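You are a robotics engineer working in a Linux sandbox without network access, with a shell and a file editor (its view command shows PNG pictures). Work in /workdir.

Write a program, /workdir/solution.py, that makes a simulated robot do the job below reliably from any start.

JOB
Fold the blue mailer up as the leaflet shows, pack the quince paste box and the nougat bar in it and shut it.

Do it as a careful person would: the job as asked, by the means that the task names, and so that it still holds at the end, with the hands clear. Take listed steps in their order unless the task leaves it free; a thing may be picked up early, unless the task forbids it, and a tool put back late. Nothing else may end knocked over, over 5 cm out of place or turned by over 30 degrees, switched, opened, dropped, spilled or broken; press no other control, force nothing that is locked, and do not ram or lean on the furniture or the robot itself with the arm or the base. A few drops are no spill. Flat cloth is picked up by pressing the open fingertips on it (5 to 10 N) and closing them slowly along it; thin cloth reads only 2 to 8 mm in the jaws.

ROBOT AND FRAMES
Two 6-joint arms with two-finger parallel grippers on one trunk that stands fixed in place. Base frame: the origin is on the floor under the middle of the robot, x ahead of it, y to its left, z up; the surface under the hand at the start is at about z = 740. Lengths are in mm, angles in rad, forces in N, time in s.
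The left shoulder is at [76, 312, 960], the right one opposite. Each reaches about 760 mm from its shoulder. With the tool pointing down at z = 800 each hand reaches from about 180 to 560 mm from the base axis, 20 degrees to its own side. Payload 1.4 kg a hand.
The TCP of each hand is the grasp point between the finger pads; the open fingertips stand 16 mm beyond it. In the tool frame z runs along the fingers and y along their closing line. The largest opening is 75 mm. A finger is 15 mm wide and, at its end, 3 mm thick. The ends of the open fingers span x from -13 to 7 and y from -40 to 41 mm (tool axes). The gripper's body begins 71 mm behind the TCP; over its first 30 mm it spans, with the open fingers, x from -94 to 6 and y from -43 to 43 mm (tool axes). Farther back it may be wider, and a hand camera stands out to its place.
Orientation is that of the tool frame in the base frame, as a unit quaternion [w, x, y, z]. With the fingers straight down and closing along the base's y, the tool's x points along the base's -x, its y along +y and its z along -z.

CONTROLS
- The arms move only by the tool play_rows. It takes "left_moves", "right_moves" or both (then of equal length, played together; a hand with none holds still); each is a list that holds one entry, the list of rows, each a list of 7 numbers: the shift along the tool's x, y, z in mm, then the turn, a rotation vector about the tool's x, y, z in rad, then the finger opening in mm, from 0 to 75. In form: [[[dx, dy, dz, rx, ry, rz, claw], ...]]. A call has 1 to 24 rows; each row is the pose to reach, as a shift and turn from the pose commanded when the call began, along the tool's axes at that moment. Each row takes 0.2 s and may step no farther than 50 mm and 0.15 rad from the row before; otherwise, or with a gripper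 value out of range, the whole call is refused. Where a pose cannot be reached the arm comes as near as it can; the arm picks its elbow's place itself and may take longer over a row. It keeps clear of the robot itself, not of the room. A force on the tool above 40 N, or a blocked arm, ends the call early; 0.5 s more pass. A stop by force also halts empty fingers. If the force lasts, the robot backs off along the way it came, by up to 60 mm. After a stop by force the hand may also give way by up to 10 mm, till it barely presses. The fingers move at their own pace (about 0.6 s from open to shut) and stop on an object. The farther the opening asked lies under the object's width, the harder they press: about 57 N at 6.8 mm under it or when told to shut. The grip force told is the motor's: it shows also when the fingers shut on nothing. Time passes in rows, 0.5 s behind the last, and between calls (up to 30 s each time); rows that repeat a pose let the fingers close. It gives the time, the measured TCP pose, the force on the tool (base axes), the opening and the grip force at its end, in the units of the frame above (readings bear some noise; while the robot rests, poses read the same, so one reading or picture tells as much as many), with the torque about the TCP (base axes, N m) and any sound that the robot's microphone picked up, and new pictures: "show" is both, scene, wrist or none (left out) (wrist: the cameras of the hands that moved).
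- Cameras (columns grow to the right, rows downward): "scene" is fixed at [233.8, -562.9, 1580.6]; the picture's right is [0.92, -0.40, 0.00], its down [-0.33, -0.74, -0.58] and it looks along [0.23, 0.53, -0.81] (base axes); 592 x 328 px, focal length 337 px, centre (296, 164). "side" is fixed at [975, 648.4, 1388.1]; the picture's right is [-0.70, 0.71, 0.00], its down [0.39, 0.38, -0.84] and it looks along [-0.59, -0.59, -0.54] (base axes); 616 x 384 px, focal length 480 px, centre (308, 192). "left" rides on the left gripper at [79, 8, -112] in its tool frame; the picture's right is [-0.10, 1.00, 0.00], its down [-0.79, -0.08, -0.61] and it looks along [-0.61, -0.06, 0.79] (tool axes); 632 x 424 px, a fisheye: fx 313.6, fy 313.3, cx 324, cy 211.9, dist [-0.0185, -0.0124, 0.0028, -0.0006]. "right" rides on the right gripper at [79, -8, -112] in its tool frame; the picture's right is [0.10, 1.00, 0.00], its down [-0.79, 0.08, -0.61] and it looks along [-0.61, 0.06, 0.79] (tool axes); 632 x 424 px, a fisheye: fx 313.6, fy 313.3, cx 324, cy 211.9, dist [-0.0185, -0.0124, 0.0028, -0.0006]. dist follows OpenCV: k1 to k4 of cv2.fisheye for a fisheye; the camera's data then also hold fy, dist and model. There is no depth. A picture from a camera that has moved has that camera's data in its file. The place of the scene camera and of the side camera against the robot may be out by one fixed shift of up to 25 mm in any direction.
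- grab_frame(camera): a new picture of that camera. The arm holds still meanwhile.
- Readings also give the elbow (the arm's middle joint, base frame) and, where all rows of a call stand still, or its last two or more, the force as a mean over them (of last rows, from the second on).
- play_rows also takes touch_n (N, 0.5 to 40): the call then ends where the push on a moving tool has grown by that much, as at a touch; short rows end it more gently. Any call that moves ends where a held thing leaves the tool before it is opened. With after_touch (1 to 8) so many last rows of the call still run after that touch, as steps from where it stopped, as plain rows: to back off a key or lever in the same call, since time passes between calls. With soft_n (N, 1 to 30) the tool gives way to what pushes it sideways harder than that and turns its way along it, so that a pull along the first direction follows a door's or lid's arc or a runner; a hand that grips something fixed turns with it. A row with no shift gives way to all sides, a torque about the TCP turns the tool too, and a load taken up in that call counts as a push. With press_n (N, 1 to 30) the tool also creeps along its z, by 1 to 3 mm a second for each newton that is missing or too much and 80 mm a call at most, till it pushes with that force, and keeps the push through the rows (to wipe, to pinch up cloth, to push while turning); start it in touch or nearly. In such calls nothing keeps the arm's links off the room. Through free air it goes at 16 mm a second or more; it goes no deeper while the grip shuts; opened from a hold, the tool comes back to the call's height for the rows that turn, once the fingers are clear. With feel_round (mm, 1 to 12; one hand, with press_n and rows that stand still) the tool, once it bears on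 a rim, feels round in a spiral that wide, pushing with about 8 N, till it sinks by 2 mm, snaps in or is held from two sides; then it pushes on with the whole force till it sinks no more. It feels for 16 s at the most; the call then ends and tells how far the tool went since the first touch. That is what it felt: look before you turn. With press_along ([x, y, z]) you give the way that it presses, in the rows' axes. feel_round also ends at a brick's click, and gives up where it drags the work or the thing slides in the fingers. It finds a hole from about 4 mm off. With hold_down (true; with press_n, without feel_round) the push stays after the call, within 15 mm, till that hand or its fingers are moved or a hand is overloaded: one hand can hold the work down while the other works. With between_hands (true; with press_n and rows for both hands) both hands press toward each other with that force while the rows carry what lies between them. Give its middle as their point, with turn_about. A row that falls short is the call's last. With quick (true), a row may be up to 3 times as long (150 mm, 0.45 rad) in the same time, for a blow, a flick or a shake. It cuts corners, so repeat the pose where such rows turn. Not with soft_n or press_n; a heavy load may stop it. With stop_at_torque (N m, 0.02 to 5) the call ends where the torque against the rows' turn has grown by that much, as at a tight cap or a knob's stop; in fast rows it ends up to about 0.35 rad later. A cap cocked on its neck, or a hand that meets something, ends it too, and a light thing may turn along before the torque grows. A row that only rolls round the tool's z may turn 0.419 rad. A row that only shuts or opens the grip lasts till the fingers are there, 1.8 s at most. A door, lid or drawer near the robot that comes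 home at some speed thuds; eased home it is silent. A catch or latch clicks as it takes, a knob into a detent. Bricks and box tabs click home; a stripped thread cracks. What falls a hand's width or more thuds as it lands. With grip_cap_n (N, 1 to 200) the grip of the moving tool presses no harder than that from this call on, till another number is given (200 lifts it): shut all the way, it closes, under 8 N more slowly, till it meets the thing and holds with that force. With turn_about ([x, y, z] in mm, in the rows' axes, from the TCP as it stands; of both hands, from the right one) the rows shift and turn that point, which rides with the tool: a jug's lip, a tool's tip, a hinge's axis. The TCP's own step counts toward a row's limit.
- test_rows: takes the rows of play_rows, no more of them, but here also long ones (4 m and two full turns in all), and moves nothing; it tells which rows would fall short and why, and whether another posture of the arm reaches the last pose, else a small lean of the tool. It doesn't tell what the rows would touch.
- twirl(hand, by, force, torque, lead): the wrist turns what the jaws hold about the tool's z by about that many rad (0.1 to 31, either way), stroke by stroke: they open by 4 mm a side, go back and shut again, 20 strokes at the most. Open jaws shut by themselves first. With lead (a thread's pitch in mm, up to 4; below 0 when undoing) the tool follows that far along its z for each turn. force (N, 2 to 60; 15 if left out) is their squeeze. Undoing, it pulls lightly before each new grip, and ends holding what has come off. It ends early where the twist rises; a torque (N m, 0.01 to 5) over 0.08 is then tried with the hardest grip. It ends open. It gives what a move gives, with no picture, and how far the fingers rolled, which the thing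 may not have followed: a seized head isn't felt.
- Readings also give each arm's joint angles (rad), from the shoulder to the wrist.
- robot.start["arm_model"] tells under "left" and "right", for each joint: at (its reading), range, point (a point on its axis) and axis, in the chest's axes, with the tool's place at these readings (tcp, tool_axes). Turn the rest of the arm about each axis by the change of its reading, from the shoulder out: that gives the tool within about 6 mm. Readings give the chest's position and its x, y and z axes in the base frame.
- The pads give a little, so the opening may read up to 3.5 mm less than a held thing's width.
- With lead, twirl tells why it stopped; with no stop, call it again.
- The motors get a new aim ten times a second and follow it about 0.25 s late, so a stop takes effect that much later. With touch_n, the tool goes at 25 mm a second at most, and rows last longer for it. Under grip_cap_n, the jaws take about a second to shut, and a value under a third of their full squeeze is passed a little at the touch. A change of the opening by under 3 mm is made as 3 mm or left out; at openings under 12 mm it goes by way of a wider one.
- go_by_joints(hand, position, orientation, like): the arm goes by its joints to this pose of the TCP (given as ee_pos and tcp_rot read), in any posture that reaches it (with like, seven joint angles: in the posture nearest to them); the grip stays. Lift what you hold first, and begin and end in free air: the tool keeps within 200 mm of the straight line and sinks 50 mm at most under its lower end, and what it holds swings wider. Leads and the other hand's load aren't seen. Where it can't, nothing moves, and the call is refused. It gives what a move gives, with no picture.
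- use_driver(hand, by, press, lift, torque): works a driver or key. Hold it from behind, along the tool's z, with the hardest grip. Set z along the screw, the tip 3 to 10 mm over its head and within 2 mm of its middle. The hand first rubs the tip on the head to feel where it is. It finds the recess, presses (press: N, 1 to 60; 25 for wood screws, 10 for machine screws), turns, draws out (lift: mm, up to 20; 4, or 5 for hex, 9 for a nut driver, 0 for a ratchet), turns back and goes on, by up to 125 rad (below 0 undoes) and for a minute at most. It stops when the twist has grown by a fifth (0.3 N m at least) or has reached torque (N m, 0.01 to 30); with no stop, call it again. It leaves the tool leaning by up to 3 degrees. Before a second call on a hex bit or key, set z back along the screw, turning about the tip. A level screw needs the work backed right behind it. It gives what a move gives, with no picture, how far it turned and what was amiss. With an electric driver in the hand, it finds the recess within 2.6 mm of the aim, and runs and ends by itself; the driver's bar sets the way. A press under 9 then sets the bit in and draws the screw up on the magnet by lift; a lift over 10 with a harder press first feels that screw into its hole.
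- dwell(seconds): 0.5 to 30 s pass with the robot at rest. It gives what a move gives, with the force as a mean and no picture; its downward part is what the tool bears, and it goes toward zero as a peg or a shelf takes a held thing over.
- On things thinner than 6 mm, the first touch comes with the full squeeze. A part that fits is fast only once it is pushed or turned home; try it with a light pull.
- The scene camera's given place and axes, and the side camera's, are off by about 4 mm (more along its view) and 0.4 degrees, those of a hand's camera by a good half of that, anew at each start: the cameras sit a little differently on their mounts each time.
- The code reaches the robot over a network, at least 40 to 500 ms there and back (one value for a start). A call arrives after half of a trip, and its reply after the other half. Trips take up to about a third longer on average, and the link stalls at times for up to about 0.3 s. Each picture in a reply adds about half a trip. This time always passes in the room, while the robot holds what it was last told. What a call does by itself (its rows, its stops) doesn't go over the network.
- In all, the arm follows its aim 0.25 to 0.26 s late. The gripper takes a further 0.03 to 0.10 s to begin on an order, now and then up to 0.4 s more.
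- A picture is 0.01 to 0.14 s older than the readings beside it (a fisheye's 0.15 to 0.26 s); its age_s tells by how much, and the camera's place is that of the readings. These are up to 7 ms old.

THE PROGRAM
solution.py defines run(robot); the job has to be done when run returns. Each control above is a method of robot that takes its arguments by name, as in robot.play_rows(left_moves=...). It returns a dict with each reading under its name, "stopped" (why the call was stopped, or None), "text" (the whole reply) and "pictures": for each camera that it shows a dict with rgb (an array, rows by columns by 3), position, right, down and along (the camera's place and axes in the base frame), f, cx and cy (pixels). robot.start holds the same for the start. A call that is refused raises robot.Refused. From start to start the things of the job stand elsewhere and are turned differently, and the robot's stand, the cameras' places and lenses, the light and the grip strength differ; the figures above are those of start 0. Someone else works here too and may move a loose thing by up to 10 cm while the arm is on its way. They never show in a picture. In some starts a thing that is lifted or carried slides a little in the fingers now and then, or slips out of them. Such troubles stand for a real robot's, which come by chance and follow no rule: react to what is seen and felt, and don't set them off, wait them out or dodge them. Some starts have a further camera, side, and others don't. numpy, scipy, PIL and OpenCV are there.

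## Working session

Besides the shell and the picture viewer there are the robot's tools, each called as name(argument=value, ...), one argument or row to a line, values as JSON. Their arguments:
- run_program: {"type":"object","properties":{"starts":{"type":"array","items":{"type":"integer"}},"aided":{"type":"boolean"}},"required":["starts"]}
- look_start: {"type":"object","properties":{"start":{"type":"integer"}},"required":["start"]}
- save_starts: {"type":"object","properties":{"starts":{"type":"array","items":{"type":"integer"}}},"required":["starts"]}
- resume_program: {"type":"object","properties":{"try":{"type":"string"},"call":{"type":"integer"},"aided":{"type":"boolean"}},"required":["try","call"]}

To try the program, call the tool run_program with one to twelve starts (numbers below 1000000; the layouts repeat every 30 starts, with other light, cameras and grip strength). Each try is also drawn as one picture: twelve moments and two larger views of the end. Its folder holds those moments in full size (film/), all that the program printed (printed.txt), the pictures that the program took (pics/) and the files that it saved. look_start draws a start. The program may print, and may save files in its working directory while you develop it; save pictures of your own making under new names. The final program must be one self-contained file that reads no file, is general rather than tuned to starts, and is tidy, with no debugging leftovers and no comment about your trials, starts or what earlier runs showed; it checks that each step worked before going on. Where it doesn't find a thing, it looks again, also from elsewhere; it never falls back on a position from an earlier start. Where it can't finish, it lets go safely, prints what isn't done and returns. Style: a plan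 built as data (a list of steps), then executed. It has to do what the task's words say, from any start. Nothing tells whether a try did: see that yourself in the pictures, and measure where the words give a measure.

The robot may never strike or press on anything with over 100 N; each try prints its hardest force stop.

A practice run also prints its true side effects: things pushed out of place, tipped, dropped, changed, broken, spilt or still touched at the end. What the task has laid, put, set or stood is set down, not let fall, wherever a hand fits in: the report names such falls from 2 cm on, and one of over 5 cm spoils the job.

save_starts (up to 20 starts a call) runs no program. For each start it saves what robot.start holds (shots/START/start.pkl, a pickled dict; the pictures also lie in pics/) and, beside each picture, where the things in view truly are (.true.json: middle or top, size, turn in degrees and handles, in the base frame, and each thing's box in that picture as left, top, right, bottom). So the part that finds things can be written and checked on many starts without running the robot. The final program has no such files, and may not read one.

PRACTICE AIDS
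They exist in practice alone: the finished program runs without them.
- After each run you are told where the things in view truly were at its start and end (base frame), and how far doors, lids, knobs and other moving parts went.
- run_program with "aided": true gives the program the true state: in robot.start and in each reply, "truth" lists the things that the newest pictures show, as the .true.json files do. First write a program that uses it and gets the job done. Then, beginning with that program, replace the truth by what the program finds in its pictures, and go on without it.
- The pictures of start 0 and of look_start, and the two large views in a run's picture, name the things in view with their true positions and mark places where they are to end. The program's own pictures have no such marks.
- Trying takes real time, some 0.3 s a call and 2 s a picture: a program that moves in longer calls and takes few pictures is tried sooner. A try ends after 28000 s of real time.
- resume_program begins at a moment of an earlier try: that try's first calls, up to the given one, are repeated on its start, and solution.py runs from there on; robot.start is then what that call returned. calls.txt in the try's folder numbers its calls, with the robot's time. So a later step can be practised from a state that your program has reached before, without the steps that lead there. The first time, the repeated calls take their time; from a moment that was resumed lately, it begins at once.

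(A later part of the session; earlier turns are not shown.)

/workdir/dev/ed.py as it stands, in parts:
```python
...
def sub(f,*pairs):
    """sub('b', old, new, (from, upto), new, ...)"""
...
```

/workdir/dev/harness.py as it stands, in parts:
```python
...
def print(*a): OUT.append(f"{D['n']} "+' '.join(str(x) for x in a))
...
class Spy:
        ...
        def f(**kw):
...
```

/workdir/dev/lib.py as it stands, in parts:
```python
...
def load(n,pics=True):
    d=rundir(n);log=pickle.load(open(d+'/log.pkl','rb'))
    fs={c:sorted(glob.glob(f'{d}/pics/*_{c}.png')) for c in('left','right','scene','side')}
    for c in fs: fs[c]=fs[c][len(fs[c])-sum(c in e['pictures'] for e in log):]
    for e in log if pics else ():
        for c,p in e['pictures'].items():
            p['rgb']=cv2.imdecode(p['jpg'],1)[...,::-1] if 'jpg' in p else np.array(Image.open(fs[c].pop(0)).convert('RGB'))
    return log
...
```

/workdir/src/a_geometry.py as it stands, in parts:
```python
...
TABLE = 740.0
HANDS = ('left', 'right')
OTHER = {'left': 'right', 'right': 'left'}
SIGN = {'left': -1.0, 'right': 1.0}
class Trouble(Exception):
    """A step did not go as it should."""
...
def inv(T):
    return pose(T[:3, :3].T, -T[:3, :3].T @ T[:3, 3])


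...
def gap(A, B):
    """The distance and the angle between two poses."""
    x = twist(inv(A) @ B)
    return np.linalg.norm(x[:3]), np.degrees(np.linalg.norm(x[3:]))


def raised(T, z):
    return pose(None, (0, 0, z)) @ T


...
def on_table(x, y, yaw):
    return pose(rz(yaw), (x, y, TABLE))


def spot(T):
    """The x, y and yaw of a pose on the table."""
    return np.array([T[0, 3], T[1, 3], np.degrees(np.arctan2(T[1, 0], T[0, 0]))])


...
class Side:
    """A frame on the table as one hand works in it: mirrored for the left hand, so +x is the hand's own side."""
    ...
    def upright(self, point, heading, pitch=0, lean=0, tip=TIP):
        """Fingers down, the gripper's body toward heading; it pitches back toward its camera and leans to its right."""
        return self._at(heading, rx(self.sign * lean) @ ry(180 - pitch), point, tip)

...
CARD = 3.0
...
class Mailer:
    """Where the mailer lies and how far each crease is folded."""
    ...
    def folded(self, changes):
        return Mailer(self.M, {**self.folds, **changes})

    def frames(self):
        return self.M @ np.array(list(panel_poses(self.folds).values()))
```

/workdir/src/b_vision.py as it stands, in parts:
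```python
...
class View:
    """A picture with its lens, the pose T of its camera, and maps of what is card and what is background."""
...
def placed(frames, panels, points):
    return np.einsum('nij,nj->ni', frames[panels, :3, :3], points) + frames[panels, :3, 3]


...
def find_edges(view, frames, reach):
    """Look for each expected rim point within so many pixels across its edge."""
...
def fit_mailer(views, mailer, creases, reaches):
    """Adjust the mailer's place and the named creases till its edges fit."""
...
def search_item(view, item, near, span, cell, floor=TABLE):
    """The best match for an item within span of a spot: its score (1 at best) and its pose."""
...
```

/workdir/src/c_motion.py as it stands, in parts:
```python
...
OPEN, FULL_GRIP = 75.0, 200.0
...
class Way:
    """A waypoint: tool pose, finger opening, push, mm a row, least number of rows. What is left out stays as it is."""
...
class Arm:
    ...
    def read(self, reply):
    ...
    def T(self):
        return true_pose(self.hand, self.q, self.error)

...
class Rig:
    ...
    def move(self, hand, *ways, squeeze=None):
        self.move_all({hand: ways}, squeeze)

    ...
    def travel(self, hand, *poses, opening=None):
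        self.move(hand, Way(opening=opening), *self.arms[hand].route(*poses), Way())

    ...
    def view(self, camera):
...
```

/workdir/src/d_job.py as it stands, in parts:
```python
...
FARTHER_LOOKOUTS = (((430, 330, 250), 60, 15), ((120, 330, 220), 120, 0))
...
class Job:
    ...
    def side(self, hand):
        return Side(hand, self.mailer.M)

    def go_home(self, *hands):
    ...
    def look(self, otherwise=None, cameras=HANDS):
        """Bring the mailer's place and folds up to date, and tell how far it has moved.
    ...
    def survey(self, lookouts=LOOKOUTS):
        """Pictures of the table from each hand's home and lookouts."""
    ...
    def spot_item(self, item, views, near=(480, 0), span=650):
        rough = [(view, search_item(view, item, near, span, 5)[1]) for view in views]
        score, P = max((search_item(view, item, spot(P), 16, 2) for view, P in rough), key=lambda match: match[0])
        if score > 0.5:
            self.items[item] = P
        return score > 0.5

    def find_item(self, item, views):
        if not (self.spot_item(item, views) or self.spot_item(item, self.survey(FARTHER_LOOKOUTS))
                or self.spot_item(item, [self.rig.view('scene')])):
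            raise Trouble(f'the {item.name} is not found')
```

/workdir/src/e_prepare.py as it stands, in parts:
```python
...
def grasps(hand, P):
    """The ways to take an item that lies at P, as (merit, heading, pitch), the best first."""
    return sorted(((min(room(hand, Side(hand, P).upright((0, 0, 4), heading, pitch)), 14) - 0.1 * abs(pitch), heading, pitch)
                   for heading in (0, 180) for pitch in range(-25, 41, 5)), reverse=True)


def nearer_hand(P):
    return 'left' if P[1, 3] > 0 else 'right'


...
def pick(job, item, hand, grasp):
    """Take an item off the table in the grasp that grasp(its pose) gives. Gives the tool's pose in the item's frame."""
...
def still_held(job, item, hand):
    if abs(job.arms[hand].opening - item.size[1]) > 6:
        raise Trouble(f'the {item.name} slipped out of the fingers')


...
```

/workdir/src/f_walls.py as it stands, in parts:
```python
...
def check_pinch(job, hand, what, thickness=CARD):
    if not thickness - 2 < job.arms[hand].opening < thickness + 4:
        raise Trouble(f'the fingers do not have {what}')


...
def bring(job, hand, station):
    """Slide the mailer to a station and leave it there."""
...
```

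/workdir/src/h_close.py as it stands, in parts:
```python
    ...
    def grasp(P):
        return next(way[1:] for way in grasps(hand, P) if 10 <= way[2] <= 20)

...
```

```bash
cd /workdir && cat src/g_sides.py src/h_close.py src/z_plan.py; cat dev/harness.py; cat dev/build.py
```

```text
# ---------------------------------------------------------------- ears and side walls

SIDE_STATION = (405, 0, -90)
WALL_HOME = {'outer wall': 90, 'wall top': 82, 'inner wall': 98, 'front ear': 90, 'back ear': 90}
WALL_SPRUNG = {'outer wall': 51, 'wall top': 48, 'inner wall': 52}

# The ear's angle, the fingertip's reach from the crease and its height, and the way the hand tilts.
EAR_PATHS = {
    'back': ((0, 42, 17, 0), (25, 41, 17, -10), (50, 38, 17, -20), (75, 31, 17, -32), (95, 28, 19, -44),
             (120, 34, 17, -46), (140, 40, 15, -48), (154, 43, 14, -48)),
    'front': ((0, 44, 27, -30), (28, 44, 27, -30), (55, 42, 27, -15), (90, 33, 27, 0), (120, 33, 27, 5),
              (140, 36, 27, 8), (154, 38, 27, 10)),
}

# The direction of the fingertip from the outer wall's crease, its distance from it, and the hand's lean.
WALL_LIFT = ((8, 108, 54), (20, 104, 54), (33, 100, 52), (45, 97, 50), (58, 95, 44), (70, 93, 38), (82, 92, 32), (89, 92, 28))

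# The inner fingertip's x and z, the hand's lean, its opening, and its push inward and downward.
WALL_BREAK = ((92, 93, 26, 0, 2, 0), (85, 89, 24, 20, 2.5, 1), (77, 79, 20, 34, 2, 2), (72, 63, 15, 38, 2, 3.5))
WALL_ROLL = ((67, 51, 10, 38, 1.5, 3), (65, 40, 5, 36, 1, 3), (66, 28, 0, 34, 0, 2), (66, 15, 0, 34, 0, 1))


def hold_for(job, hand):
    """Hold the mailer at the side station with the other hand."""
    holder = OTHER[hand]
    if f'{holder} outer wall' in job.locked and f'{hand} outer wall' not in job.locked:
        hold_side_wall(job, holder)
    else:
        hold_front(job, holder)
    carry(job, holder, SIDE_STATION)
    job.rig.move(holder, Way(push=down(10)), Way())
    job.look()


def fold_ear(job, hand, end):
    """Push an ear round with the shut fingers, so far that it springs back to square."""
    hold_for(job, hand)
    rig, side, name = job.rig, job.side(hand), f'{hand} {end} ear'
    sign, tilt_and_roll = (1, (55, 85)) if end == 'back' else (-1, (43, 0))

    def behind(angle, reach, z, toward, newtons=0.0):
        along, across = np.array([cos(angle), -sign * sin(angle), 0]), np.array([sin(angle), sign * cos(angle), 0])
        point = (95, 59 * sign, z) + reach * along + (5 if end == 'back' and angle > 110 else 7) * across
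        return Way(side.slanted(point, toward, *tilt_and_roll), push=-newtons * side.vector(*across), pace=8)

    now = min(job.mailer.folds[name], 85)
    path = [stage for stage in EAR_PATHS[end] if stage[0] > now - 10]
    entry = behind(now - 22, 42, *path[0][2:])
    job.unsure = {name: (-40, 120), end: (60, 100)}
    rig.travel(hand, raised(pose(None, side.vector(70, 0, 0)) @ entry.T, 45), opening=0)
    rig.move(hand, Way(drawn_back(entry.T, 35), pace=15), entry)
    rig.follow(hand, [behind(*stage, 0.8) for stage in path + path[-1:]], 0.5)
    rig.wait(5)
    job.mailer.folds[name] = 92
    rig.move(hand, *(behind(*stage) for stage in path[::-1] if stage[0] > 70))
    let_go(job, hand)


def right_back_wall(job, hand):
    """Push the back wall forward again by the lid's wing, if the ears have pressed it back."""
    def at(x, y):
        return job.side(hand).slanted((x, y, 125), 0, 50)

    job.rig.travel(hand, at(180, 140), opening=0)
    job.rig.move(hand, at(122, 140), Way(at(122, 48), pace=8), Way(rows=10), Way(at(122, 90), pace=4), Way(at(180, 95), pace=25))
    job.mailer.folds['back'] = 83
    job.go_home(hand)


def fold_side(job, hand):
    """Raise a side wall, roll its inner wall over the ears, and press its tabs home."""
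    hold_for(job, hand)
    if job.mailer.folds['back'] < 80:
        right_back_wall(job, hand)
    rig, side, y = job.rig, job.side(hand), -10

    def fork(x, z, lean, opening=0, pitch=25):
        return side.upright((x, y, z), 90, pitch, lean, (4, opening / 2 + 1.5, 15.5))

    def named(folds):
        return {f'{hand} {name}': angle for name, angle in folds.items()}

    job.unsure = {name: (0, 100) for name in named(WALL_SPRUNG)}
    level = tilt(job, OTHER[hand], 4)
    rig.travel(hand, fork(255, 70, 54, 0, 15), opening=0)
    rig.move(hand, fork(248, 25, 54, 0, 15), Way(fork(240, 9, 54, 0, 15), pace=4), fork(208, 7, 54, 0, 15), Way(),
             squeeze=FULL_GRIP)
    rig.move(OTHER[hand], level, Way(push=down(10)))
    rig.move(hand, *(Way(fork(98.3 + r * cos(a), CARD / 2 + r * sin(a), lean, 0, np.interp(a, (0, 60), (15, 25))),
                         push=0.7 * side.vector(-sin(a), 0, cos(a)), pace=8) for a, r, lean in WALL_LIFT))
    job.mailer.folds.update(named(WALL_SPRUNG))
    for path, gain in ((WALL_BREAK, 0.7), (WALL_ROLL, 0.3)):
        rig.follow(hand, [Way(fork(x, z, lean, opening), opening, side.vector(-inward, 0, -downward), 4, 3)
                          for x, z, lean, opening, inward, downward in path], gain)
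        job.arms[hand].bias = np.zeros(6)
    rig.heard = ''
    rig.move(hand, Way(on_side_wall(side, y, 17, 25), 9, FREE, rows=5), Way(opening=0, rows=3))
    for newtons in (8, 16, 22, 28):
        if rig.heard.count('click') < 2:
            rig.press(hand, down(newtons), squeeze=14)
    if 'click' in rig.heard:
        job.unsure = {}
        job.mailer.folds.update(named(WALL_HOME), front=89, back=88)
        job.locked |= set(named(WALL_HOME))
    let_go(job, hand)


# ---------------------------------------------------------------- packing

def pack(job, item):
    """Lay an item in the mailer, on top of what is in it."""
    rig, hand = job.rig, nearer_hand(job.items[item])
    floor = CARD + sum(other.size[2] for other in job.packed)
    bring(job, OTHER[hand], (420, 0, -90 - 47 * SIGN[hand]))

    def grasp(P):
        return next(way[1:] for way in grasps(hand, P) if 10 <= way[2] <= 20)

    def over(x, y, z):
        return job.side(hand).upright((x, y, z + 4), 180, grasp(job.items[item])[1])

    pick(job, item, hand, lambda P: Side(hand, P).upright((0, 0, 4), *grasp(P)))
    rig.travel(hand, raised(job.arms[hand].goal, 15), over(300, 40, 30), over(230, -35, 35))
    job.look(cameras=(OTHER[hand],))
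    rig.move(hand, Way(over(185, -35, 82), pace=20), over(60, -30, 82), over(8, 0, 82), Way())
    still_held(job, item, hand)
    if job.look(cameras=(OTHER[hand],)) > 4:
        rig.move(hand, over(8, 0, 82), Way())
    rig.move(hand, Way(over(8, 0, floor + 12), pace=10), Way(over(8, 0, floor - 1), pace=4), Way())
    still_held(job, item, hand)
    rig.move(hand, Way(opening=item.size[1] + 9, rows=5), Way(over(8, 0, 90), pace=15))
    job.packed.append(item)
    print(search_item(rig.view(hand), item, spot(job.mailer.M), 30, 2, TABLE + floor)[0])
    rig.move(hand, over(130, -35, 110))
    job.go_home(hand)


# ---------------------------------------------------------------- the lid

LID_STATION = (465, 20, -53)

# The wing's angle, the way the hand tilts, its opening and its push.
WING_PATH = ((25, -27, 0, 0), (50, -53, 0, 0), (75, -78, 0, 0), (95, -70, 40, 2.5), (125, -60, 40, 2.5), (150, -55, 40, 2.5))

# The lid's angle, the flap's angle, the hand's lean, its opening, and its push toward the lid's crease.
FLAP_PATH = ((-5, 50, 55, 0, 2), (-8, 75, 72, 0, 3), (-12, 100, 90, 0, 4), (-12, 100, 88, 30, 6), (-10, 106, 75, 40, 6),
             (0, 115, 65, 45, 6))
TUCK_PATH = ((5, 72, 25, 40, 2), (10, 82, 25, 40, 4), (15, 90, 25, 40, 6), (22, 94, 25, 40, 6), (30, 98, 27, 40, 6),
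             (38, 105, 30, 40, 6), (45, 114, 33, 40, 6), (51, 117, 36, 40, 6), (57, 117, 40, 40, 6), (62, 117, 43, 40, 6),
             (67, 115, 45, 40, 6))

# The lid's angle, the hand's lean, its opening, and its push toward the back wall and downward.
SHUT_PATH = ((64, 40, 42, 2, 5), (70, 33, 42, 2, 5), (75, 22, 42, 1.5, 5), (77, 8, 42, 1, 5), (78, 3, 70, 0, 4),
             (84, 3, 70, 0, 5), (90, 3, 70, 0, 6), (90, 3, 70, 0, 12))


def fold_wing(job, hand):
    """Turn a wing forward in a pinch, then push it on with one finger, so far that it springs back to square."""
    hold_for(job, hand)
    rig, name = job.rig, f'{hand} wing'
    side = Side(hand, job.mailer.M @ panel_poses(job.mailer.folds)['lid'] @ inv(panel_poses({'back': 90})['lid']))

    def on(angle, toward, opening=0, newtons=0.0, reach=32):
        point = (87 + reach * cos(angle), 59 - reach * sin(angle), 128)
        push = -newtons * side.vector(sin(angle), cos(angle), 0)
        return Way(side.slanted(point, toward, 55, 0, (1, -opening / 2, 15.5)), opening, push, 8, 3)

    now = min(job.mailer.folds[name], 85)
    T = on(now, -min(now, 75)).T
    job.unsure = {name: (-20, 120)}
    rig.travel(hand, on(now, -min(now, 75), reach=110).T, opening=50)
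    rig.move(hand, Way(T, pace=10), Way(), squeeze=FULL_GRIP)
    rig.move(hand, Way(opening=0, rows=6), squeeze=25)
    check_pinch(job, hand, 'the wing')
    for stage in WING_PATH:
        if stage[0] > now:
            rig.move(hand, on(*stage), Way())
    rig.wait(10)
    job.mailer.folds[name] = 88
    rig.move(hand, on(120, -60, 40), on(85, -65, 50), on(85, -65, 50, reach=80))
    let_go(job, hand)


def back_up(job):
    """Stand the left fingertips behind the back wall."""
    if job.holds['left'] != 'back':
        bring(job, 'left', LID_STATION)
        side = job.side('left')
        job.rig.travel('left', side.slanted((180, 60, 90), 10, 40, 45), opening=0)
        job.rig.move('left', side.slanted((130, 110, 45), 35, 55, 90), side.slanted((12, 95, 30), 40, 58, 90),
                     Way(side.slanted((10, 68, 28), 40, 58, 90), pace=5), Way())
        job.holds['left'] = 'back'


def on_flap(job, finger, lid, flap, lean, opening, newtons):
    """The right hand's upper (1) or lower (-1) fingertip on the flap's outer face."""
    side, point = job.side('right'), apply(panel_poses({'back': 90, 'lid': lid, 'flap': flap})['flap'], (0, 271.4, 0))
    T = side.upright(point, 0, -15 if finger > 0 else -10, lean, (1, finger * max(opening, CARD) / 2, 15.5))
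    return Way(T, opening, newtons * side.vector(0, sin(lid), -cos(lid)), 7, 3)


def fold_flap(job):
    """Turn the flap forward in a pinch, then press it on with one finger."""
    back_up(job)
    rig, hand, folds = job.rig, 'right', job.mailer.folds
    lid, now = folds['lid'] + 1.4 * (folds['back'] - 90), folds['flap']
    T = on_flap(job, 1, lid, now, max(35, now), 0, 0).T
    job.unsure = {'flap': (-10, 100)}
    rig.travel(hand, drawn_back(T, 70), opening=60)
    rig.move(hand, Way(T, pace=10), Way())
    rig.move(hand, on_flap(job, 1, lid - 3, max(20, now), max(35, now), 0, 0), Way(rows=4), squeeze=FULL_GRIP)
    check_pinch(job, hand, 'the flap')
    for stage in FLAP_PATH:
        if stage[1] > now:
            rig.move(hand, on_flap(job, 1, *stage), Way())
    rig.wait(5)
    folds['flap'] = 64
    rig.move(hand, on_flap(job, 1, -6, 95, 70, 45, 2), on_flap(job, 1, 0, 55, 62, 45, 0))
    let_go(job, hand)


def shut_lid(job):
    """With one finger on the flap and one on the lid, lead the flap in behind the front wall and press the lid down."""
    back_up(job)
    rig, hand, side = job.rig, 'right', job.side('right')

    def on_lid(lid, lean, opening, backward, downward):
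        point = apply(panel_poses({'back': 90, 'lid': lid})['lid'], (0, 206, 0))
        return Way(side.upright(point, 0, -10, lean, (1, opening / 2, 15.5)), opening, side.vector(0, backward, -downward), 6)

    touch = on_flap(job, -1, 0, 64, 25, 40, 0)
    job.unsure = {'lid': (-10, 95), 'flap': (40, 130)}
    rig.travel(hand, side.upright((0, -70, 240), 0, -10, 35), opening=40)
    rig.move(hand, raised(touch.T, 30), touch, Way())
    rig.follow(hand, [on_flap(job, -1, *stage) for stage in TUCK_PATH])
    job.arms[hand].bias = np.zeros(6)
    rig.follow(hand, [on_lid(*stage) for stage in SHUT_PATH])
    job.mailer.folds.update(lid=90, flap=89)
    for each in ('right', 'left'):
        let_go(job, each)


# ---------------------------------------------------------------- the plan

@dataclass
class Step:
    """A step of the plan: what to do, and the least angle that each crease has to show afterward."""
    name: str
    action: callable
    arguments: tuple = ()
    folds: dict = field(default_factory=dict)
    tries: int = 3


PLAN = [
    Step('find the blank and measure the arms', calibrate, (6,)),
    Step('find the items', find_items),
    Step('set the quince paste box aside', set_aside, (QUINCE,)),
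    Step('set the nougat bar aside', set_aside, (NOUGAT,)),
    Step('lay the blank out', lay_out, (FRONT_STATION,)),
    Step('measure the arms at the station', calibrate, (9,)),
    Step('start the front wall', pry_front, (), {'front': 28}, 6),
    Step('fold the front wall up', fold_front, (), {'front': 80}),
    Step('fold the back wall up', fold_back, (), {'back': 80}),
    *(Step(f'fold the {hand} {end} ear in', fold_ear, (hand, end), {f'{hand} {end} ear': 86})
      for hand in HANDS[::-1] for end in ('back', 'front')),
    *(Step(f'fold the {hand} wall up and lock it', fold_side, (hand,), {f'{hand} outer wall': 85}) for hand in HANDS),
    Step('pack the quince paste box', pack, (QUINCE,)),
    Step('pack the nougat bar', pack, (NOUGAT,)),
    *(Step(f'fold the {hand} wing', fold_wing, (hand,), {f'{hand} wing': 85}) for hand in HANDS),
    Step('fold the flap', fold_flap, (), {'flap': 55}),
    Step('shut the lid', shut_lid, (), {'lid': 85}),
]


def recover(job):
    """After trouble, free both hands and look at the mailer again."""
    for _ in range(3):
        try:
            for hand in sorted(HANDS, key=lambda hand: job.holds[hand] is not None):
                let_go(job, hand)
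            if job.sightings:
                job.look()
            return
        except Trouble as trouble:
            print(f'letting go: {trouble}')


def carry_out(job, step):
    """Do one step of the plan, and again if it has not worked. Tells whether it is done."""
    for attempt in range(step.tries):
        try:
            step.action(job, *step.arguments)
            if step.folds:
                job.look()
        except Trouble as trouble:
            print(f'{step.name}: {trouble}')
            recover(job)
            if not step.folds:
                continue
        if all(job.mailer.folds[name] >= least - 2 * attempt for name, least in step.folds.items()):
            return True
    return False


def run(robot):
    job = Job(robot)
    for number, step in enumerate(PLAN):
        if not carry_out(job, step):
            print('Not done: ' + '; '.join(step.name for step in PLAN[number:]))
            return


# ================= dev harness (not part of the final program)
import pickle, base64, zlib, traceback, sys, time
np.set_printoptions(precision=1, suppress=True, linewidth=170)
LONG={'F':'front','B':'back','L':'lid','T':'flap'}
for _s in HANDS: LONG.update({_s[0]+k:_s+' '+v for k,v in dict(fe='front ear',be='back ear',O='outer wall',T='wall top',I='inner wall',W='wing').items()})
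SHORT={v:k for k,v in LONG.items()}
TRUE={'front wall':'front','back wall':'back','tuck flap':'flap','left lid wing':'left wing','right lid wing':'right wing'}
OUT=[];LOG=[];CK={};D=dict(gauge=np.eye(4),n=0,ang={},M=None,told={},items={},tilt=0,verbose=False)
def fm(v,d=0): return '('+','.join(f'{x:.{d}f}'.replace('-0','0') if abs(x)<.5 and not d else f'{x:.{d}f}' for x in v)+')'
def print(*a): OUT.append(f"{D['n']} "+' '.join(str(x) for x in a))
def take_truth(r):
    tr=r.get('truth',[]);m=[t for t in tr if t['name']=='blue mailer']
    for t in tr:
        if t['name'][0] in 'qn': D['items'][t['name']]=t
    parts={TRUE.get(t['name'][12:],t['name'][12:]):t for t in tr if 'now' in t}
    for k,t in parts.items(): D['ang'][k]=t['now']
    if not m: return
    m=m[0];a=m['yaw'];c=np.array(m['centre']);num=a*3600;den=3600
    for k,t in parts.items():
        if 'ear' in k or 'wing' in k: continue
        w=PANELS[k][2]
        for p in(t['pivot'],t['centre']):
            d=np.array(p)-c;e=wrapped(np.degrees(np.arctan2(d[1],d[0])-np.arctan2(w[1],w[0]))-a)
            if abs(e)<2: num+=(d[0]**2+d[1]**2)*(a+e);den+=d[0]**2+d[1]**2
    D['M']=spot(D['gauge']@on_table(c[0],c[1],num/den));D['tilt']=m['tilt']
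    for k,kid,sg in(('back','back ear',1),('front','front ear',-1),('lid','wing',1)):
        for h in HANDS:
            if k not in parts and f'{h} {kid}' in parts:
                x=rz(-a)@parts[f'{h} {kid}']['axis']*-SIGN[h]*sg
                D['ang'][k]=(np.degrees(np.arctan2(x[2],x[1]*sg))+90)%360-90-(D['ang'].get('back',0) if k=='lid' else 0)
def changes():
    c={k:v for k,v in D['ang'].items() if abs(v-D['told'].get(k,0))>1.9};D['told'].update(c)
    return ' '.join(f'{SHORT[k]}{v:.0f}' for k,v in c.items())+(f" tilt{D['tilt']:.0f}" if D['tilt']>1 else '')
def plain(x):
    if isinstance(x,Item): return ('ITEM',x.name)
    if isinstance(x,Mailer): return ('MAILER',x.M,dict(x.folds))
    if isinstance(x,dict): return {plain(k):plain(v) for k,v in x.items()}
    if isinstance(x,(list,set)): return type(x)(plain(v) for v in x)
    return x
def unplain(x):
    if isinstance(x,tuple) and x and isinstance(x[0],str) and x[0]=='ITEM': return QUINCE if x[1][0]=='q' else NOUGAT
    if isinstance(x,tuple) and x and isinstance(x[0],str) and x[0]=='MAILER': return Mailer(x[1],x[2])
    if isinstance(x,dict): return {unplain(k):unplain(v) for k,v in x.items()}
    if isinstance(x,(list,set)): return type(x)(unplain(v) for v in x)
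    return x
class Spy:
    def __init__(s,robot): s.r=robot;s.start=robot.start;s.Refused=robot.Refused
    def __getattr__(s,name):
        def f(**kw):
            if name=='play_rows' and D['verbose']: kw['show']=D['verbose']
            r=getattr(s.r,name)(**kw);D['n']+=1;D['t']=r.get('t',D.get('t',0));take_truth(r)
            e={k:v for k,v in r.items() if k not in('pictures','text','truth')}
            e['pictures']={c:{k:v for k,v in p.items() if k!='rgb'} for c,p in r.get('pictures',{}).items()}
            e.update(n=D['n'],true=(D['M'],dict(D['ang'])),items=dict(D['items']));LOG.append(e)
            for k in r:
                if any(w in k for w in('leant','heard','stopped in')): print('  !',k,str(r[k])[:40])
            return r
        return f
def wrap(cls,name,after):
    old=getattr(cls,name)
    def new(self,*a,**k):
        r=old(self,*a,**k);after(self,r,*a,**k);return r
    setattr(cls,name,new)
def after_call(rig,r,*a,**k):
    LOG[-1].update(T={h:x.T for h,x in rig.arms.items()},cam={h:x.camera(x.q,x.error) for h,x in rig.arms.items() if x.mount is not None},belief=plain(D['job'].mailer))
def after_move(rig,r,ways,*a,**k):
    if 'room' in D: print('  ROOM',*D.pop('room'))
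    LOG[-1]['rows']=D.pop('rows')
    if D['verbose'] and D['M'] is not None:
        M=on_table(*D['M']);o=[]
        for h in ways:
            x=rig.arms[h];s=Side(h,M);p=s.tip_of(x.T)
            o.append(f"{h[0]}{fm(p)} e{fm(p-s.tip_of(x.goal))} F{fm(np.array(LOG[-1].get(h+'_mean force',LOG[-1][h+'_contact_force']))@M[:3,:3]*[SIGN[h],1,1])} o{x.opening:.0f}")
        m=fm(D['M']) if abs(D['M']-D.get('toldM',0)).max()>2 else '';c=changes()
        if m: D['toldM']=D['M']
        if c or m or any(rig.arms[h].push.any() for h in ways): print(*o,'|',m,c)
def after_look(job,r,*a,**k):
    LOG[-1]['belief']=LOG[max(-2,-len(LOG))]['belief']=plain(job.mailer)
    if D['M'] is None: return
    e=spot(job.mailer.M)-D['M'];e[2]=wrapped(e[2]);bad={SHORT[k]:f'{job.mailer.folds[k]:.0f}/{v:.0f}' for k,v in D['ang'].items() if abs(job.mailer.folds[k]-v)>(3 if D['verbose'] else 6)}
    if bad or abs(e).max()>2.5: print('   look err',fm(e,1),*[k+v for k,v in bad.items()],'|',changes())
def after_spot(job,r,item,*a,**k):
    t=D['items'].get(item.name)
    if not r: print('   no',item.name[:6])
    elif t:
        e=spot(job.items[item])-spot(D['gauge']@on_table(*t['centre'][:2],t['yaw']));e[2]=wrapped(2*e[2])/2
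        if abs(e).max()>3.5 or D['verbose']: print('  ',item.name[:6],'err',fm(e))
def after_cmd(arm,C,T,push):
    r=room(arm.hand,T)
    if r<D.get('room',(4,))[0]: D['room']=(round(r),arm.hand,fm(np.degrees(ik(arm.hand,T)[0])),fm(T[:3,3]))
    D.setdefault('rows',[]).append((arm.hand,T,arm.grip))
wrap(Arm,'command_for',after_cmd)
wrap(Rig,'call',after_call);wrap(Rig,'move_all',after_move);wrap(Job,'look',after_look);wrap(Job,'spot_item',after_spot)
wrap(Job,'sight_blank',lambda job,r,h:r or print('   bad sighting',h))
def run(robot):
    cfg=pickle.loads(zlib.decompress(base64.b64decode(CONFIG)));job=D['job']=Job(Spy(robot));t0=time.time()
    try:
        if cfg['state']:
            st=cfg['state'];job.__dict__.update(unplain(st['job']));D.update(st['D'])
            if 'gauge' not in st['D']: D['gauge']=job.mailer.M@inv(on_table(*D['M']))
            for h in HANDS: job.arms[h].__dict__.update(st['arms'][h])
        for i in range(cfg['first'],min(cfg['last']+1,len(PLAN))+1):
            CK[i]=dict(job=plain({k:v for k,v in job.__dict__.items() if k not in('rig','arms')}),arms={h:dict(a.__dict__) for h,a in job.arms.items()},D=plain({k:D[k] for k in('n','ang','M','told','items','gauge')}))
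            if i>cfg['last'] or i==len(PLAN): print('END');break
            D['verbose']=cfg['show'] if i in cfg['verbose'] else False
            if cfg.get('tries'): PLAN[i].tries=cfg['tries']+2*(PLAN[i].action is pry_front)
            ok=carry_out(job,PLAN[i]);extra=''
            if PLAN[i].action is calibrate and ok:
                m=job.fit_arms();extra=f'misfit {np.median(m):.1f} {m.max():.1f} err '+(fm(wrapped(spot(job.mailer.M)-D['M']),1) if D['M'] is not None else '')
                if D['M'] is not None: D['gauge']=job.mailer.M@inv(on_table(*D['M']))@D['gauge'];D['M']=spot(job.mailer.M)
            print(f'[{i}]',PLAN[i].action.__name__,'' if ok else 'FAILED',changes() if D['M'] is not None else '',extra)
            if not ok: break
    except Exception:
        print('CRASH',traceback.format_exc()[-900:])
    finally:
        print(f"t={D.get('t',0):.0f} real={time.time()-t0:.0f}")
        pickle.dump(LOG,open('log.pkl','wb'));pickle.dump(CK,open('ck.pkl','wb'));open('out.txt','w').write('\n'.join(OUT)+'\n')
"""build.py final | build.py [from=RUN:STEP] [first=N] [last=N] [v=A-B] [show=wrist|both] [x=extra.py]"""
import sys,glob,pickle,base64,zlib
src=''.join(open(f).read() for f in sorted(glob.glob('/workdir/src/[a-z]_*.py')))
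if sys.argv[1:]!=['final']:
    a=dict(x.split('=') for x in sys.argv[1:]);cfg=dict(state=None,first=0,last=int(a.get('last',99)),verbose=(),tries=int(a.get('tries',0)),show=a.get('show','wrist'))
    if 'v' in a: lo,_,hi=a['v'].partition('-');cfg['verbose']=range(int(lo),int(hi or lo)+1)
    if 'from' in a:
        r,s=map(int,a['from'].split(':'));d=glob.glob(f'/workdir/runs/{r:03d}_*')[0];cfg['state']=pickle.load(open(d+'/ck.pkl','rb'))[s];cfg['first']=int(a.get('first',s))
        print('resume',d.split('/')[-1],'call',cfg['state']['D']['n'])
    src+=open('/workdir/dev/harness.py').read()+(open(a['x']).read() if 'x' in a else '')+f'\nCONFIG={base64.b64encode(zlib.compress(pickle.dumps(cfg)))!r}\n'
compile(src,'solution.py','exec');open('/workdir/solution.py','w').write(src)
```

```bash
cd /workdir/dev && cat lk.py lib.py o.sh; nproc; free -g
```

```text
# lk.py run from to : edge counts at true state for each pair of look pictures
from lib import *
a=sys.argv[1:];L={e['n']:e for e in load(int(a[0]))}
for n,e in L.items():
    if int(a[1])<=n<=int(a[2]) and 'left_opening' not in e and n+1 in L and 'left' in e['pictures'] and 'right' in L[n+1]['pictures'] and 'left_opening' not in L[n+1]:
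        vs=[View(x['pictures'][c],x['cam'][c]) for x,c in((e,'left'),(L[n+1],'right'))]
        m=fit_mailer(vs,Mailer(on_table(*L[n+1]['true'][0])).folded(L[n+1]['true'][1]),[],(4,3,2))
        print(n,[(len(expected_edges(v,m.frames())[0]),len(f.panel),len(f.missing)) for v in vs for f in [find_edges(v,m.frames(),3)]],end='; ')
import sys,glob,json,pickle,os,time
from PIL import Image
for _f in sorted(glob.glob('/workdir/src/[a-z]_*.py')): exec(compile(open(_f).read(),_f,'exec'))
np.set_printoptions(precision=1,suppress=True,linewidth=170)
TP=json.load(open('/workdir/dev/true_pose.json'))
def truepose(s): x,y,a=TP[s%30];return on_table(x,y,np.degrees(a))
def rundir(n): return sorted(glob.glob('/workdir/runs/*'))[n] if n<0 else glob.glob(f'/workdir/runs/{n:03d}_*')[0]
def load(n,pics=True):
    d=rundir(n);log=pickle.load(open(d+'/log.pkl','rb'))
    fs={c:sorted(glob.glob(f'{d}/pics/*_{c}.png')) for c in('left','right','scene','side')}
    for c in fs: fs[c]=fs[c][len(fs[c])-sum(c in e['pictures'] for e in log):]
    for e in log if pics else ():
        for c,p in e['pictures'].items():
            p['rgb']=cv2.imdecode(p['jpg'],1)[...,::-1] if 'jpg' in p else np.array(Image.open(fs[c].pop(0)).convert('RGB'))
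    return log
def tile(ims,cols,scale=1,out='/workdir/dev/m.png'):
    h=max(i.shape[0] for i in ims);w=max(i.shape[1] for i in ims)
    W=np.zeros((h*((len(ims)+cols-1)//cols),w*cols,3),np.uint8)
    for i,im in enumerate(ims): W[i//cols*h:i//cols*h+im.shape[0],i%cols*w:i%cols*w+im.shape[1]]=im
    if scale!=1: W=cv2.resize(W,None,fx=scale,fy=scale,interpolation=cv2.INTER_AREA if scale<1 else cv2.INTER_CUBIC)
    Image.fromarray(W).save(out)
LONG={'F':'front','B':'back','L':'lid','T':'flap'}
for _s in HANDS: LONG.update({_s[0]+k:_s+' '+v for k,v in dict(fe='front ear',be='back ear',O='outer wall',T='wall top',I='inner wall',W='wing').items()})
SHORT={v:k for k,v in LONG.items()}
def overlay(v,m,tag='',reach=3):
    im=((v.rgb/255.)**.8*255).astype(np.uint8).copy()
    if m is not None:
        fr=m.frames()
        for p in expected_edges(v,fr)[2]: cv2.circle(im,tuple(np.round(p).astype(int).tolist()),1,(255,0,0),-1)
        e=find_edges(v,fr,reach)
        for p in e.pixel-e.offset[:,None]*e.normal: cv2.circle(im,tuple(np.round(p).astype(int).tolist()),1,(0,255,0),-1)
    if v.dist is not None: im=im[::-1,::-1].copy()
    cv2.putText(im,tag,(2,16),0,.6,(255,0,0),2);return im
if os.path.exists('/workdir/dev/m.png'): os.remove('/workdir/dev/m.png')
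#!/bin/bash
# o.sh N : print out.txt of the last N runs
for d in $(ls -d /workdir/runs/* | tail -${1:-1}); do echo "== $(basename $d)"; cat $d/out.txt; done
2
               total        used        free      shared  buff/cache   available
Mem:               3           0           3           0           0           3
Swap:              0           0           0
```

```bash
cd /workdir/dev && cat > lk2.py <<'E'
# lk2.py run from to near... : fit from the true state with different near cuts
from lib import *
import lib
a=sys.argv[1:];L={e['n']:e for e in load(int(a[0]))}
old=lib.expected_edges
def mk(near):
    def ee(view,frames):
        r=old(view,frames);d=np.linalg.norm(placed(frames,r[0],r[1])-view.T[:3,3],axis=1)>near
        return tuple(x[d] for x in r)
    return ee
for n,e in L.items():
    if int(a[1])<=n<=int(a[2]) and 'left_opening' not in e and n+1 in L and 'left' in e['pictures'] and 'right' in L[n+1]['pictures'] and 'left_opening' not in L[n+1]:
        vs=[View(x['pictures'][c],x['cam'][c]) for x,c in((e,'left'),(L[n+1],'right'))]
        print(n,end=' ')
        for near in map(int,a[3:]):
            lib.expected_edges=mk(near)
            t=Mailer(on_table(*L[n+1]['true'][0])).folded(L[n+1]['true'][1])
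            m=fit_mailer(vs,t,['back','lid','front'],(7,5,4,3,2))
            print([(len(f.panel),len(f.missing)) for v in vs for f in [find_edges(v,m.frames(),3)]],spot(m.M)-spot(t.M),end=' | ')
        print()
E
python3 lk2.py 58 0 800 0 170 220 | cut -c1-200
```

```text
568 [(233, 3), (201, 4)] [-0.   2.   0.3] | [(233, 4), (172, 3)] [-0.2  2.   0.3] | [(235, 0), (80, 6)] [1.8 0.2 0.6] | 
576 [(194, 2), (101, 14)] [1.8 1.2 0.1] | [(217, 2), (49, 13)] [ 0.6 -1.9 -0. ] | [(216, 2), (49, 11)] [ 0.6 -1.9 -0. ] | 
602 [(170, 4), (99, 1)] [1. 2. 0.] | [(169, 4), (46, 2)] [ 0.7 -0.6  0.4] | [(170, 4), (45, 1)] [ 0.5 -0.6  0.3] | 
611 [(227, 33), (205, 6)] [ 0.1  1.3 -0.2] | [(218, 30), (205, 6)] [ 0.1  1.2 -0.2] | [(168, 15), (204, 5)] [ 0.6  0.9 -0.3] | 
616 [(111, 41), (173, 6)] [ 1.6  0.3 -0. ] | [(64, 14), (206, 11)] [ 2.3  0.2 -0.2] | [(39, 1), (207, 15)] [ 0.5  0.9 -0. ] | 
620 [(97, 59), (176, 3)] [ 3.4  0.  -0.6] | [(59, 16), (187, 5)] [ 4.1  0.5 -0.8] | [(33, 9), (212, 16)] [-0.1  0.8 -0.3] | 
645 [(111, 60), (167, 2)] [ 2.5 -0.5 -0.1] | [(68, 24), (186, 8)] [ 2.9 -0.4 -0.4] | [(41, 3), (164, 6)] [ 0.6  0.9 -0.3] | 
653 [(185, 3), (187, 15)] [ 0.3 -0.2  0.1] | [(185, 3), (187, 15)] [ 0.3 -0.2  0.1] | [(185, 3), (187, 15)] [ 0.3 -0.2  0.1] | 
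657 [(197, 3), (115, 7)] [-0.   0.5  0.1] | [(198, 3), (89, 7)] [-0.2  0.8  0.2] | [(198, 3), (52, 6)] [ 0.7 -0.6  0.3] | 
665 [(169, 8), (91, 0)] [0.3 0.4 0.1] | [(171, 7), (43, 1)] [-0.2 -1.  -0. ] | [(169, 8), (40, 0)] [ 0.2 -1.5 -0. ] | 
673 [(182, 4), (266, 4)] [ 0.5 -0.8 -0.1] | [(182, 4), (266, 4)] [ 0.5 -0.8 -0.1] | [(182, 4), (266, 4)] [ 0.5 -0.8 -0.1] | 
703 [(127, 10), (208, 5)] [ 0.2 -0.8  0.6] | [(124, 19), (213, 3)] [ 1.5  0.4 -0.3] | [(99, 10), (213, 3)] [ 1.6  0.6 -0.4] | 
712 [(78, 4), (171, 4)] [-0.8 -0.2 -0. ] | [(41, 11), (174, 3)] [ 1.2  2.2 -0.4] | [(33, 6), (174, 3)] [ 1.4  2.1 -0.4] | 
720 [(264, 2), (184, 4)] [ 0.9 -0.1 -0.2] | [(264, 2), (184, 4)] [ 0.9 -0.1 -0.2] | [(264, 2), (184, 4)] [ 0.9 -0.1 -0.2] | 
750 [(249, 2), (189, 7)] [ 0.5 -0.   0. ] | [(250, 2), (163, 6)] [ 0.2  0.2 -0. ] | [(247, 1), (103, 7)] [-0.7  0.  -0.1] | 
762 [(277, 4), (165, 4)] [ 0.9  0.4 -0.1] | [(277, 4), (165, 4)] [ 0.9  0.4 -0.1] | [(277, 4), (165, 4)] [ 0.9  0.4 -0.1] | 
```

```bash
cd /workdir/dev && cat ed.py | head -20; cat > p1.py <<'E'
from ed import sub
sub('d',
("    def look(self, otherwise=None, cameras=HANDS):", "        creases = ["),
'''    def look(self, otherwise=None):
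        """Bring the mailer's place and folds up to date from the free hands' cameras, and tell how far it has moved.

        Unsure creases are tried over their ranges. Otherwise names other folds that it may have instead.
        """
        views = [self.rig.view(hand) for hand in HANDS if not self.holds[hand]]
''',
'''        if score > 0.5:
            self.items[item] = P
        return score > 0.5
''','''        self.items.pop(item, None)
        if score > 0.5:
            self.items[item] = P
        return item in self.items
''',
'''    def find_item(self, item, views):
        if not (self.spot_item(item, views) or self.spot_item(item, self.survey(FARTHER_LOOKOUTS))
                or self.spot_item(item, [self.rig.view('scene')])):
            raise Trouble(f'the {item.name} is not found')
''','''    def find_item(self, item, views=None):
        """Give an item's pose, after a search if it is not known."""
        if not (item in self.items or self.spot_item(item, views or self.survey())
                or self.spot_item(item, self.survey(FARTHER_LOOKOUTS)) or self.spot_item(item, [self.rig.view('scene')])):
            raise Trouble(f'the {item.name} is not found')
        return self.items[item]
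''')
sub('e',
"def hold_front(job, hand, x=60, pitch=33):","def hold_front(job, hand, x=50, pitch=33):",
"    P = job.items[item]\n    hand = nearer_hand(P)\n    x, y, _","    P = job.items.pop(item)\n    hand = nearer_hand(P)\n    x, y, _",
"    T = grasp(job.items[item])\n    rig.move(hand, raised(T, 28), Way())","    P = job.items.pop(item)\n    T = grasp(P)\n    rig.move(hand, raised(T, 28), Way())",
"    rig.move(hand, Way(raised(T, 12), pace=5))\n    return inv(job.items[item]) @ T","    job.holds[hand] = item\n    rig.move(hand, Way(raised(T, 12), pace=5))\n    return inv(P) @ T",
"    hand = nearer_hand(job.items[item])\n    for _ in range(3):","    hand = nearer_hand(job.find_item(item))\n    for _ in range(3):",
"        job.find_item(item, job.survey())\n","        job.find_item(item)\n",
"gap(P, job.items[item])[1] / 100)","gap(P @ held, job.arms[hand].goal)[1] / 100)",
"Way(raised(T, 70), pace=15))\n","Way(raised(T, 70), pace=15))\n    job.holds[hand] = None\n",
"    rig.move('left', level)\n    check_pinch(job, 'right', 'the wing')\n","    rig.move('left', level)\n    check_pinch(job, 'right', 'the wing')\n    job.holds['right'] = 'wing'\n",
"job.look(cameras=('left',))","job.look()",
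)
E
python3 p1.py; grep -n "creases = \[" ../src/d_job.py
```

```text
import glob
def sub(f,*pairs):
    """sub('b', old, new, (from, upto), new, ...)"""
    f=glob.glob(f'/workdir/src/{f}_*.py')[0] if len(f)==1 else f
    s=open(f).read()
    for a,b in zip(pairs[::2],pairs[1::2]):
        if isinstance(a,tuple): i=s.index(a[0]);j=s.index(a[1],i+1) if a[1] else len(s);s=s[:i]+b+s[j:]
        else: assert s.count(a)==1,(f,a,s.count(a));s=s.replace(a,b)
    open(f,'w').write(s)
90:        creases = [name for name in PANELS if name in self.unsure or (self.mailer.folds[name] and name not in self.locked)]Traceback (most recent call last):
  File "/workdir/dev/p1.py", line 30, in <module>
    sub('e',
    ~~~^^^^^
    "def hold_front(job, hand, x=60, pitch=33):","def hold_front(job, hand, x=50, pitch=33):",
    ^^^^^^^^^^^^^^^^^^^^^^^^^^^^^^^^^^^^^^^^^^^^^^^^^^^^^^^^^^^^^^^^^^^^^^^^^^^^^^^^^^^^^^^^^^
    ...<8 lines>...
    "job.look(cameras=('left',))","job.look()",
    ^^^^^^^^^^^^^^^^^^^^^^^^^^^^^^^^^^^^^^^^^^^
    )
    ^
  File "/workdir/dev/ed.py", line 8, in sub
    else: assert s.count(a)==1,(f,a,s.count(a));s=s.replace(a,b)
                 ^^^^^^^^^^^^^
AssertionError: ('/workdir/src/e_prepare.py', 'def hold_front(job, hand, x=60, pitch=33):', 0)
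```

```bash
cd /workdir/dev && cat > ed.py <<'E'
import glob
def sub(*pairs):
    """sub(old, new, (from, upto), new, ...) in whichever src file holds old"""
    if len(pairs)%2: pairs=pairs[1:]
    S={f:open(f).read() for f in glob.glob('/workdir/src/[a-z]_*.py')}
    for a,b in zip(pairs[::2],pairs[1::2]):
        k=a[0] if isinstance(a,tuple) else a
        fs=[f for f in S for _ in range(S[f].count(k))];assert len(fs)==1,(k,fs)
        s=S[fs[0]]
        if isinstance(a,tuple): i=s.index(a[0]);j=s.index(a[1],i+1) if a[1] else len(s);s=s[:i]+b+s[j:]
        else: s=s.replace(a,b)
        S[fs[0]]=s
    for f in S: open(f,'w').write(S[f])
E
cat > p1.py <<'E'
from ed import sub
sub(
"def hold_front(job, hand, x=60, pitch=33):","def hold_front(job, hand, x=50, pitch=33):",
"    P = job.items[item]\n    hand = nearer_hand(P)\n    x, y, _","    P = job.items.pop(item)\n    hand = nearer_hand(P)\n    x, y, _",
"    T = grasp(job.items[item])\n    rig.move(hand, raised(T, 28), Way())","    P = job.items.pop(item)\n    T = grasp(P)\n    rig.move(hand, raised(T, 28), Way())",
"    rig.move(hand, Way(raised(T, 12), pace=5))\n    return inv(job.items[item]) @ T","    job.holds[hand] = item\n    rig.move(hand, Way(raised(T, 12), pace=5))\n    return inv(P) @ T",
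"    hand = nearer_hand(job.items[item])\n    for _ in range(3):","    hand = nearer_hand(job.find_item(item))\n    for _ in range(3):",
"        job.find_item(item, job.survey())\n","        job.find_item(item)\n",
"gap(P, job.items[item])[1] / 100)","gap(P @ held, job.arms[hand].goal)[1] / 100)",
"Way(raised(T, 70), pace=15))\n","Way(raised(T, 70), pace=15))\n    job.holds[hand] = None\n",
"    rig.move('left', level)\n    check_pinch(job, 'right', 'the wing')\n","    rig.move('left', level)\n    check_pinch(job, 'right', 'the wing')\n    job.holds['right'] = 'wing'\n",
"job.look(cameras=('left',))","job.look()",
("def pack(job, item):",None),'''def pack(job, item):
    """Lay an item in the mailer, on top of what is in it."""
    rig, hand = job.rig, nearer_hand(job.find_item(item))
    floor = CARD + sum(other.size[2] for other in job.packed)
    inside = gap(job.mailer.M, job.items[item])[0] < 60
    bring(job, OTHER[hand], (420, 0, -90 - 45 * SIGN[hand]))

    def grasp(P):
        return next(way[1:] for way in grasps(hand, P) if 10 <= way[2] <= 20)

    def over(x, y, z):
        return job.side(hand).upright((x, y, z + 4), 180, pitch)

    pitch = 15
    if not inside:
        held = pick(job, item, hand, lambda P: Side(hand, P).upright((0, 0, 4), *grasp(P)))
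        pitch = np.degrees(np.arccos(-held[2, 2]))
        rig.travel(hand, raised(job.arms[hand].goal, 15), over(300, 40, 30), over(230, -35, 35))
        job.look()
        still_held(job, item, hand)
        rig.move(hand, Way(over(185, -35, 82), pace=20), over(60, -30, 82), over(8, 0, 82), Way())
        still_held(job, item, hand)
        if job.look() > 4:
            rig.move(hand, over(8, 0, 82), Way())
        rig.move(hand, Way(over(8, 0, floor + 12), pace=10), Way(over(8, 0, floor - 1), pace=4), Way())
        rig.move(hand, Way(opening=item.size[1] + 9, rows=5), Way(over(8, 0, 90), pace=15))
        job.holds[hand] = None
    else:
        del job.items[item]
        rig.travel(hand, over(130, -35, 110), over(8, 0, 90), opening=OPEN)
    score = search_item(rig.view(hand), item, spot(job.mailer.M), 40, 2, TABLE + floor)[0]
    rig.move(hand, over(130, -35, 110))
    job.go_home(hand)
    if score < 0.4:
        raise Trouble(f'the {item.name} is not seen in the mailer')
    job.packed.append(item)


''')
E
grep -n "def pack" ../src/*.py; grep -n "^# ---" ../src/*.py
```

```text
../src/h_close.py:3:def pack(job, item):
../src/a_geometry.py:25:# ---------------------------------------------------------------- frames
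../src/a_geometry.py:110:# ---------------------------------------------------------------- the arms
../src/a_geometry.py:229:# ---------------------------------------------------------------- the blank
../src/b_vision.py:1:# ---------------------------------------------------------------- seeing
../src/c_motion.py:1:# ---------------------------------------------------------------- moving
../src/d_job.py:1:# ---------------------------------------------------------------- what the robot knows
../src/e_prepare.py:1:# ---------------------------------------------------------------- getting ready
../src/f_walls.py:1:# ---------------------------------------------------------------- holding the mailer
../src/f_walls.py:96:# ---------------------------------------------------------------- front and back wall
../src/g_sides.py:1:# ---------------------------------------------------------------- ears and side walls
../src/h_close.py:1:# ---------------------------------------------------------------- packing
../src/h_close.py:31:# ---------------------------------------------------------------- the lid
../src/z_plan.py:1:# ---------------------------------------------------------------- the plan
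```

```bash
cd /workdir/dev && sed -i 's|("def pack(job, item):",None)|("def pack(job, item):","# ---------------------------------------------------------------- the lid")|' p1.py && python3 p1.py && python3 build.py tries=2
```

```text
(no output)
```

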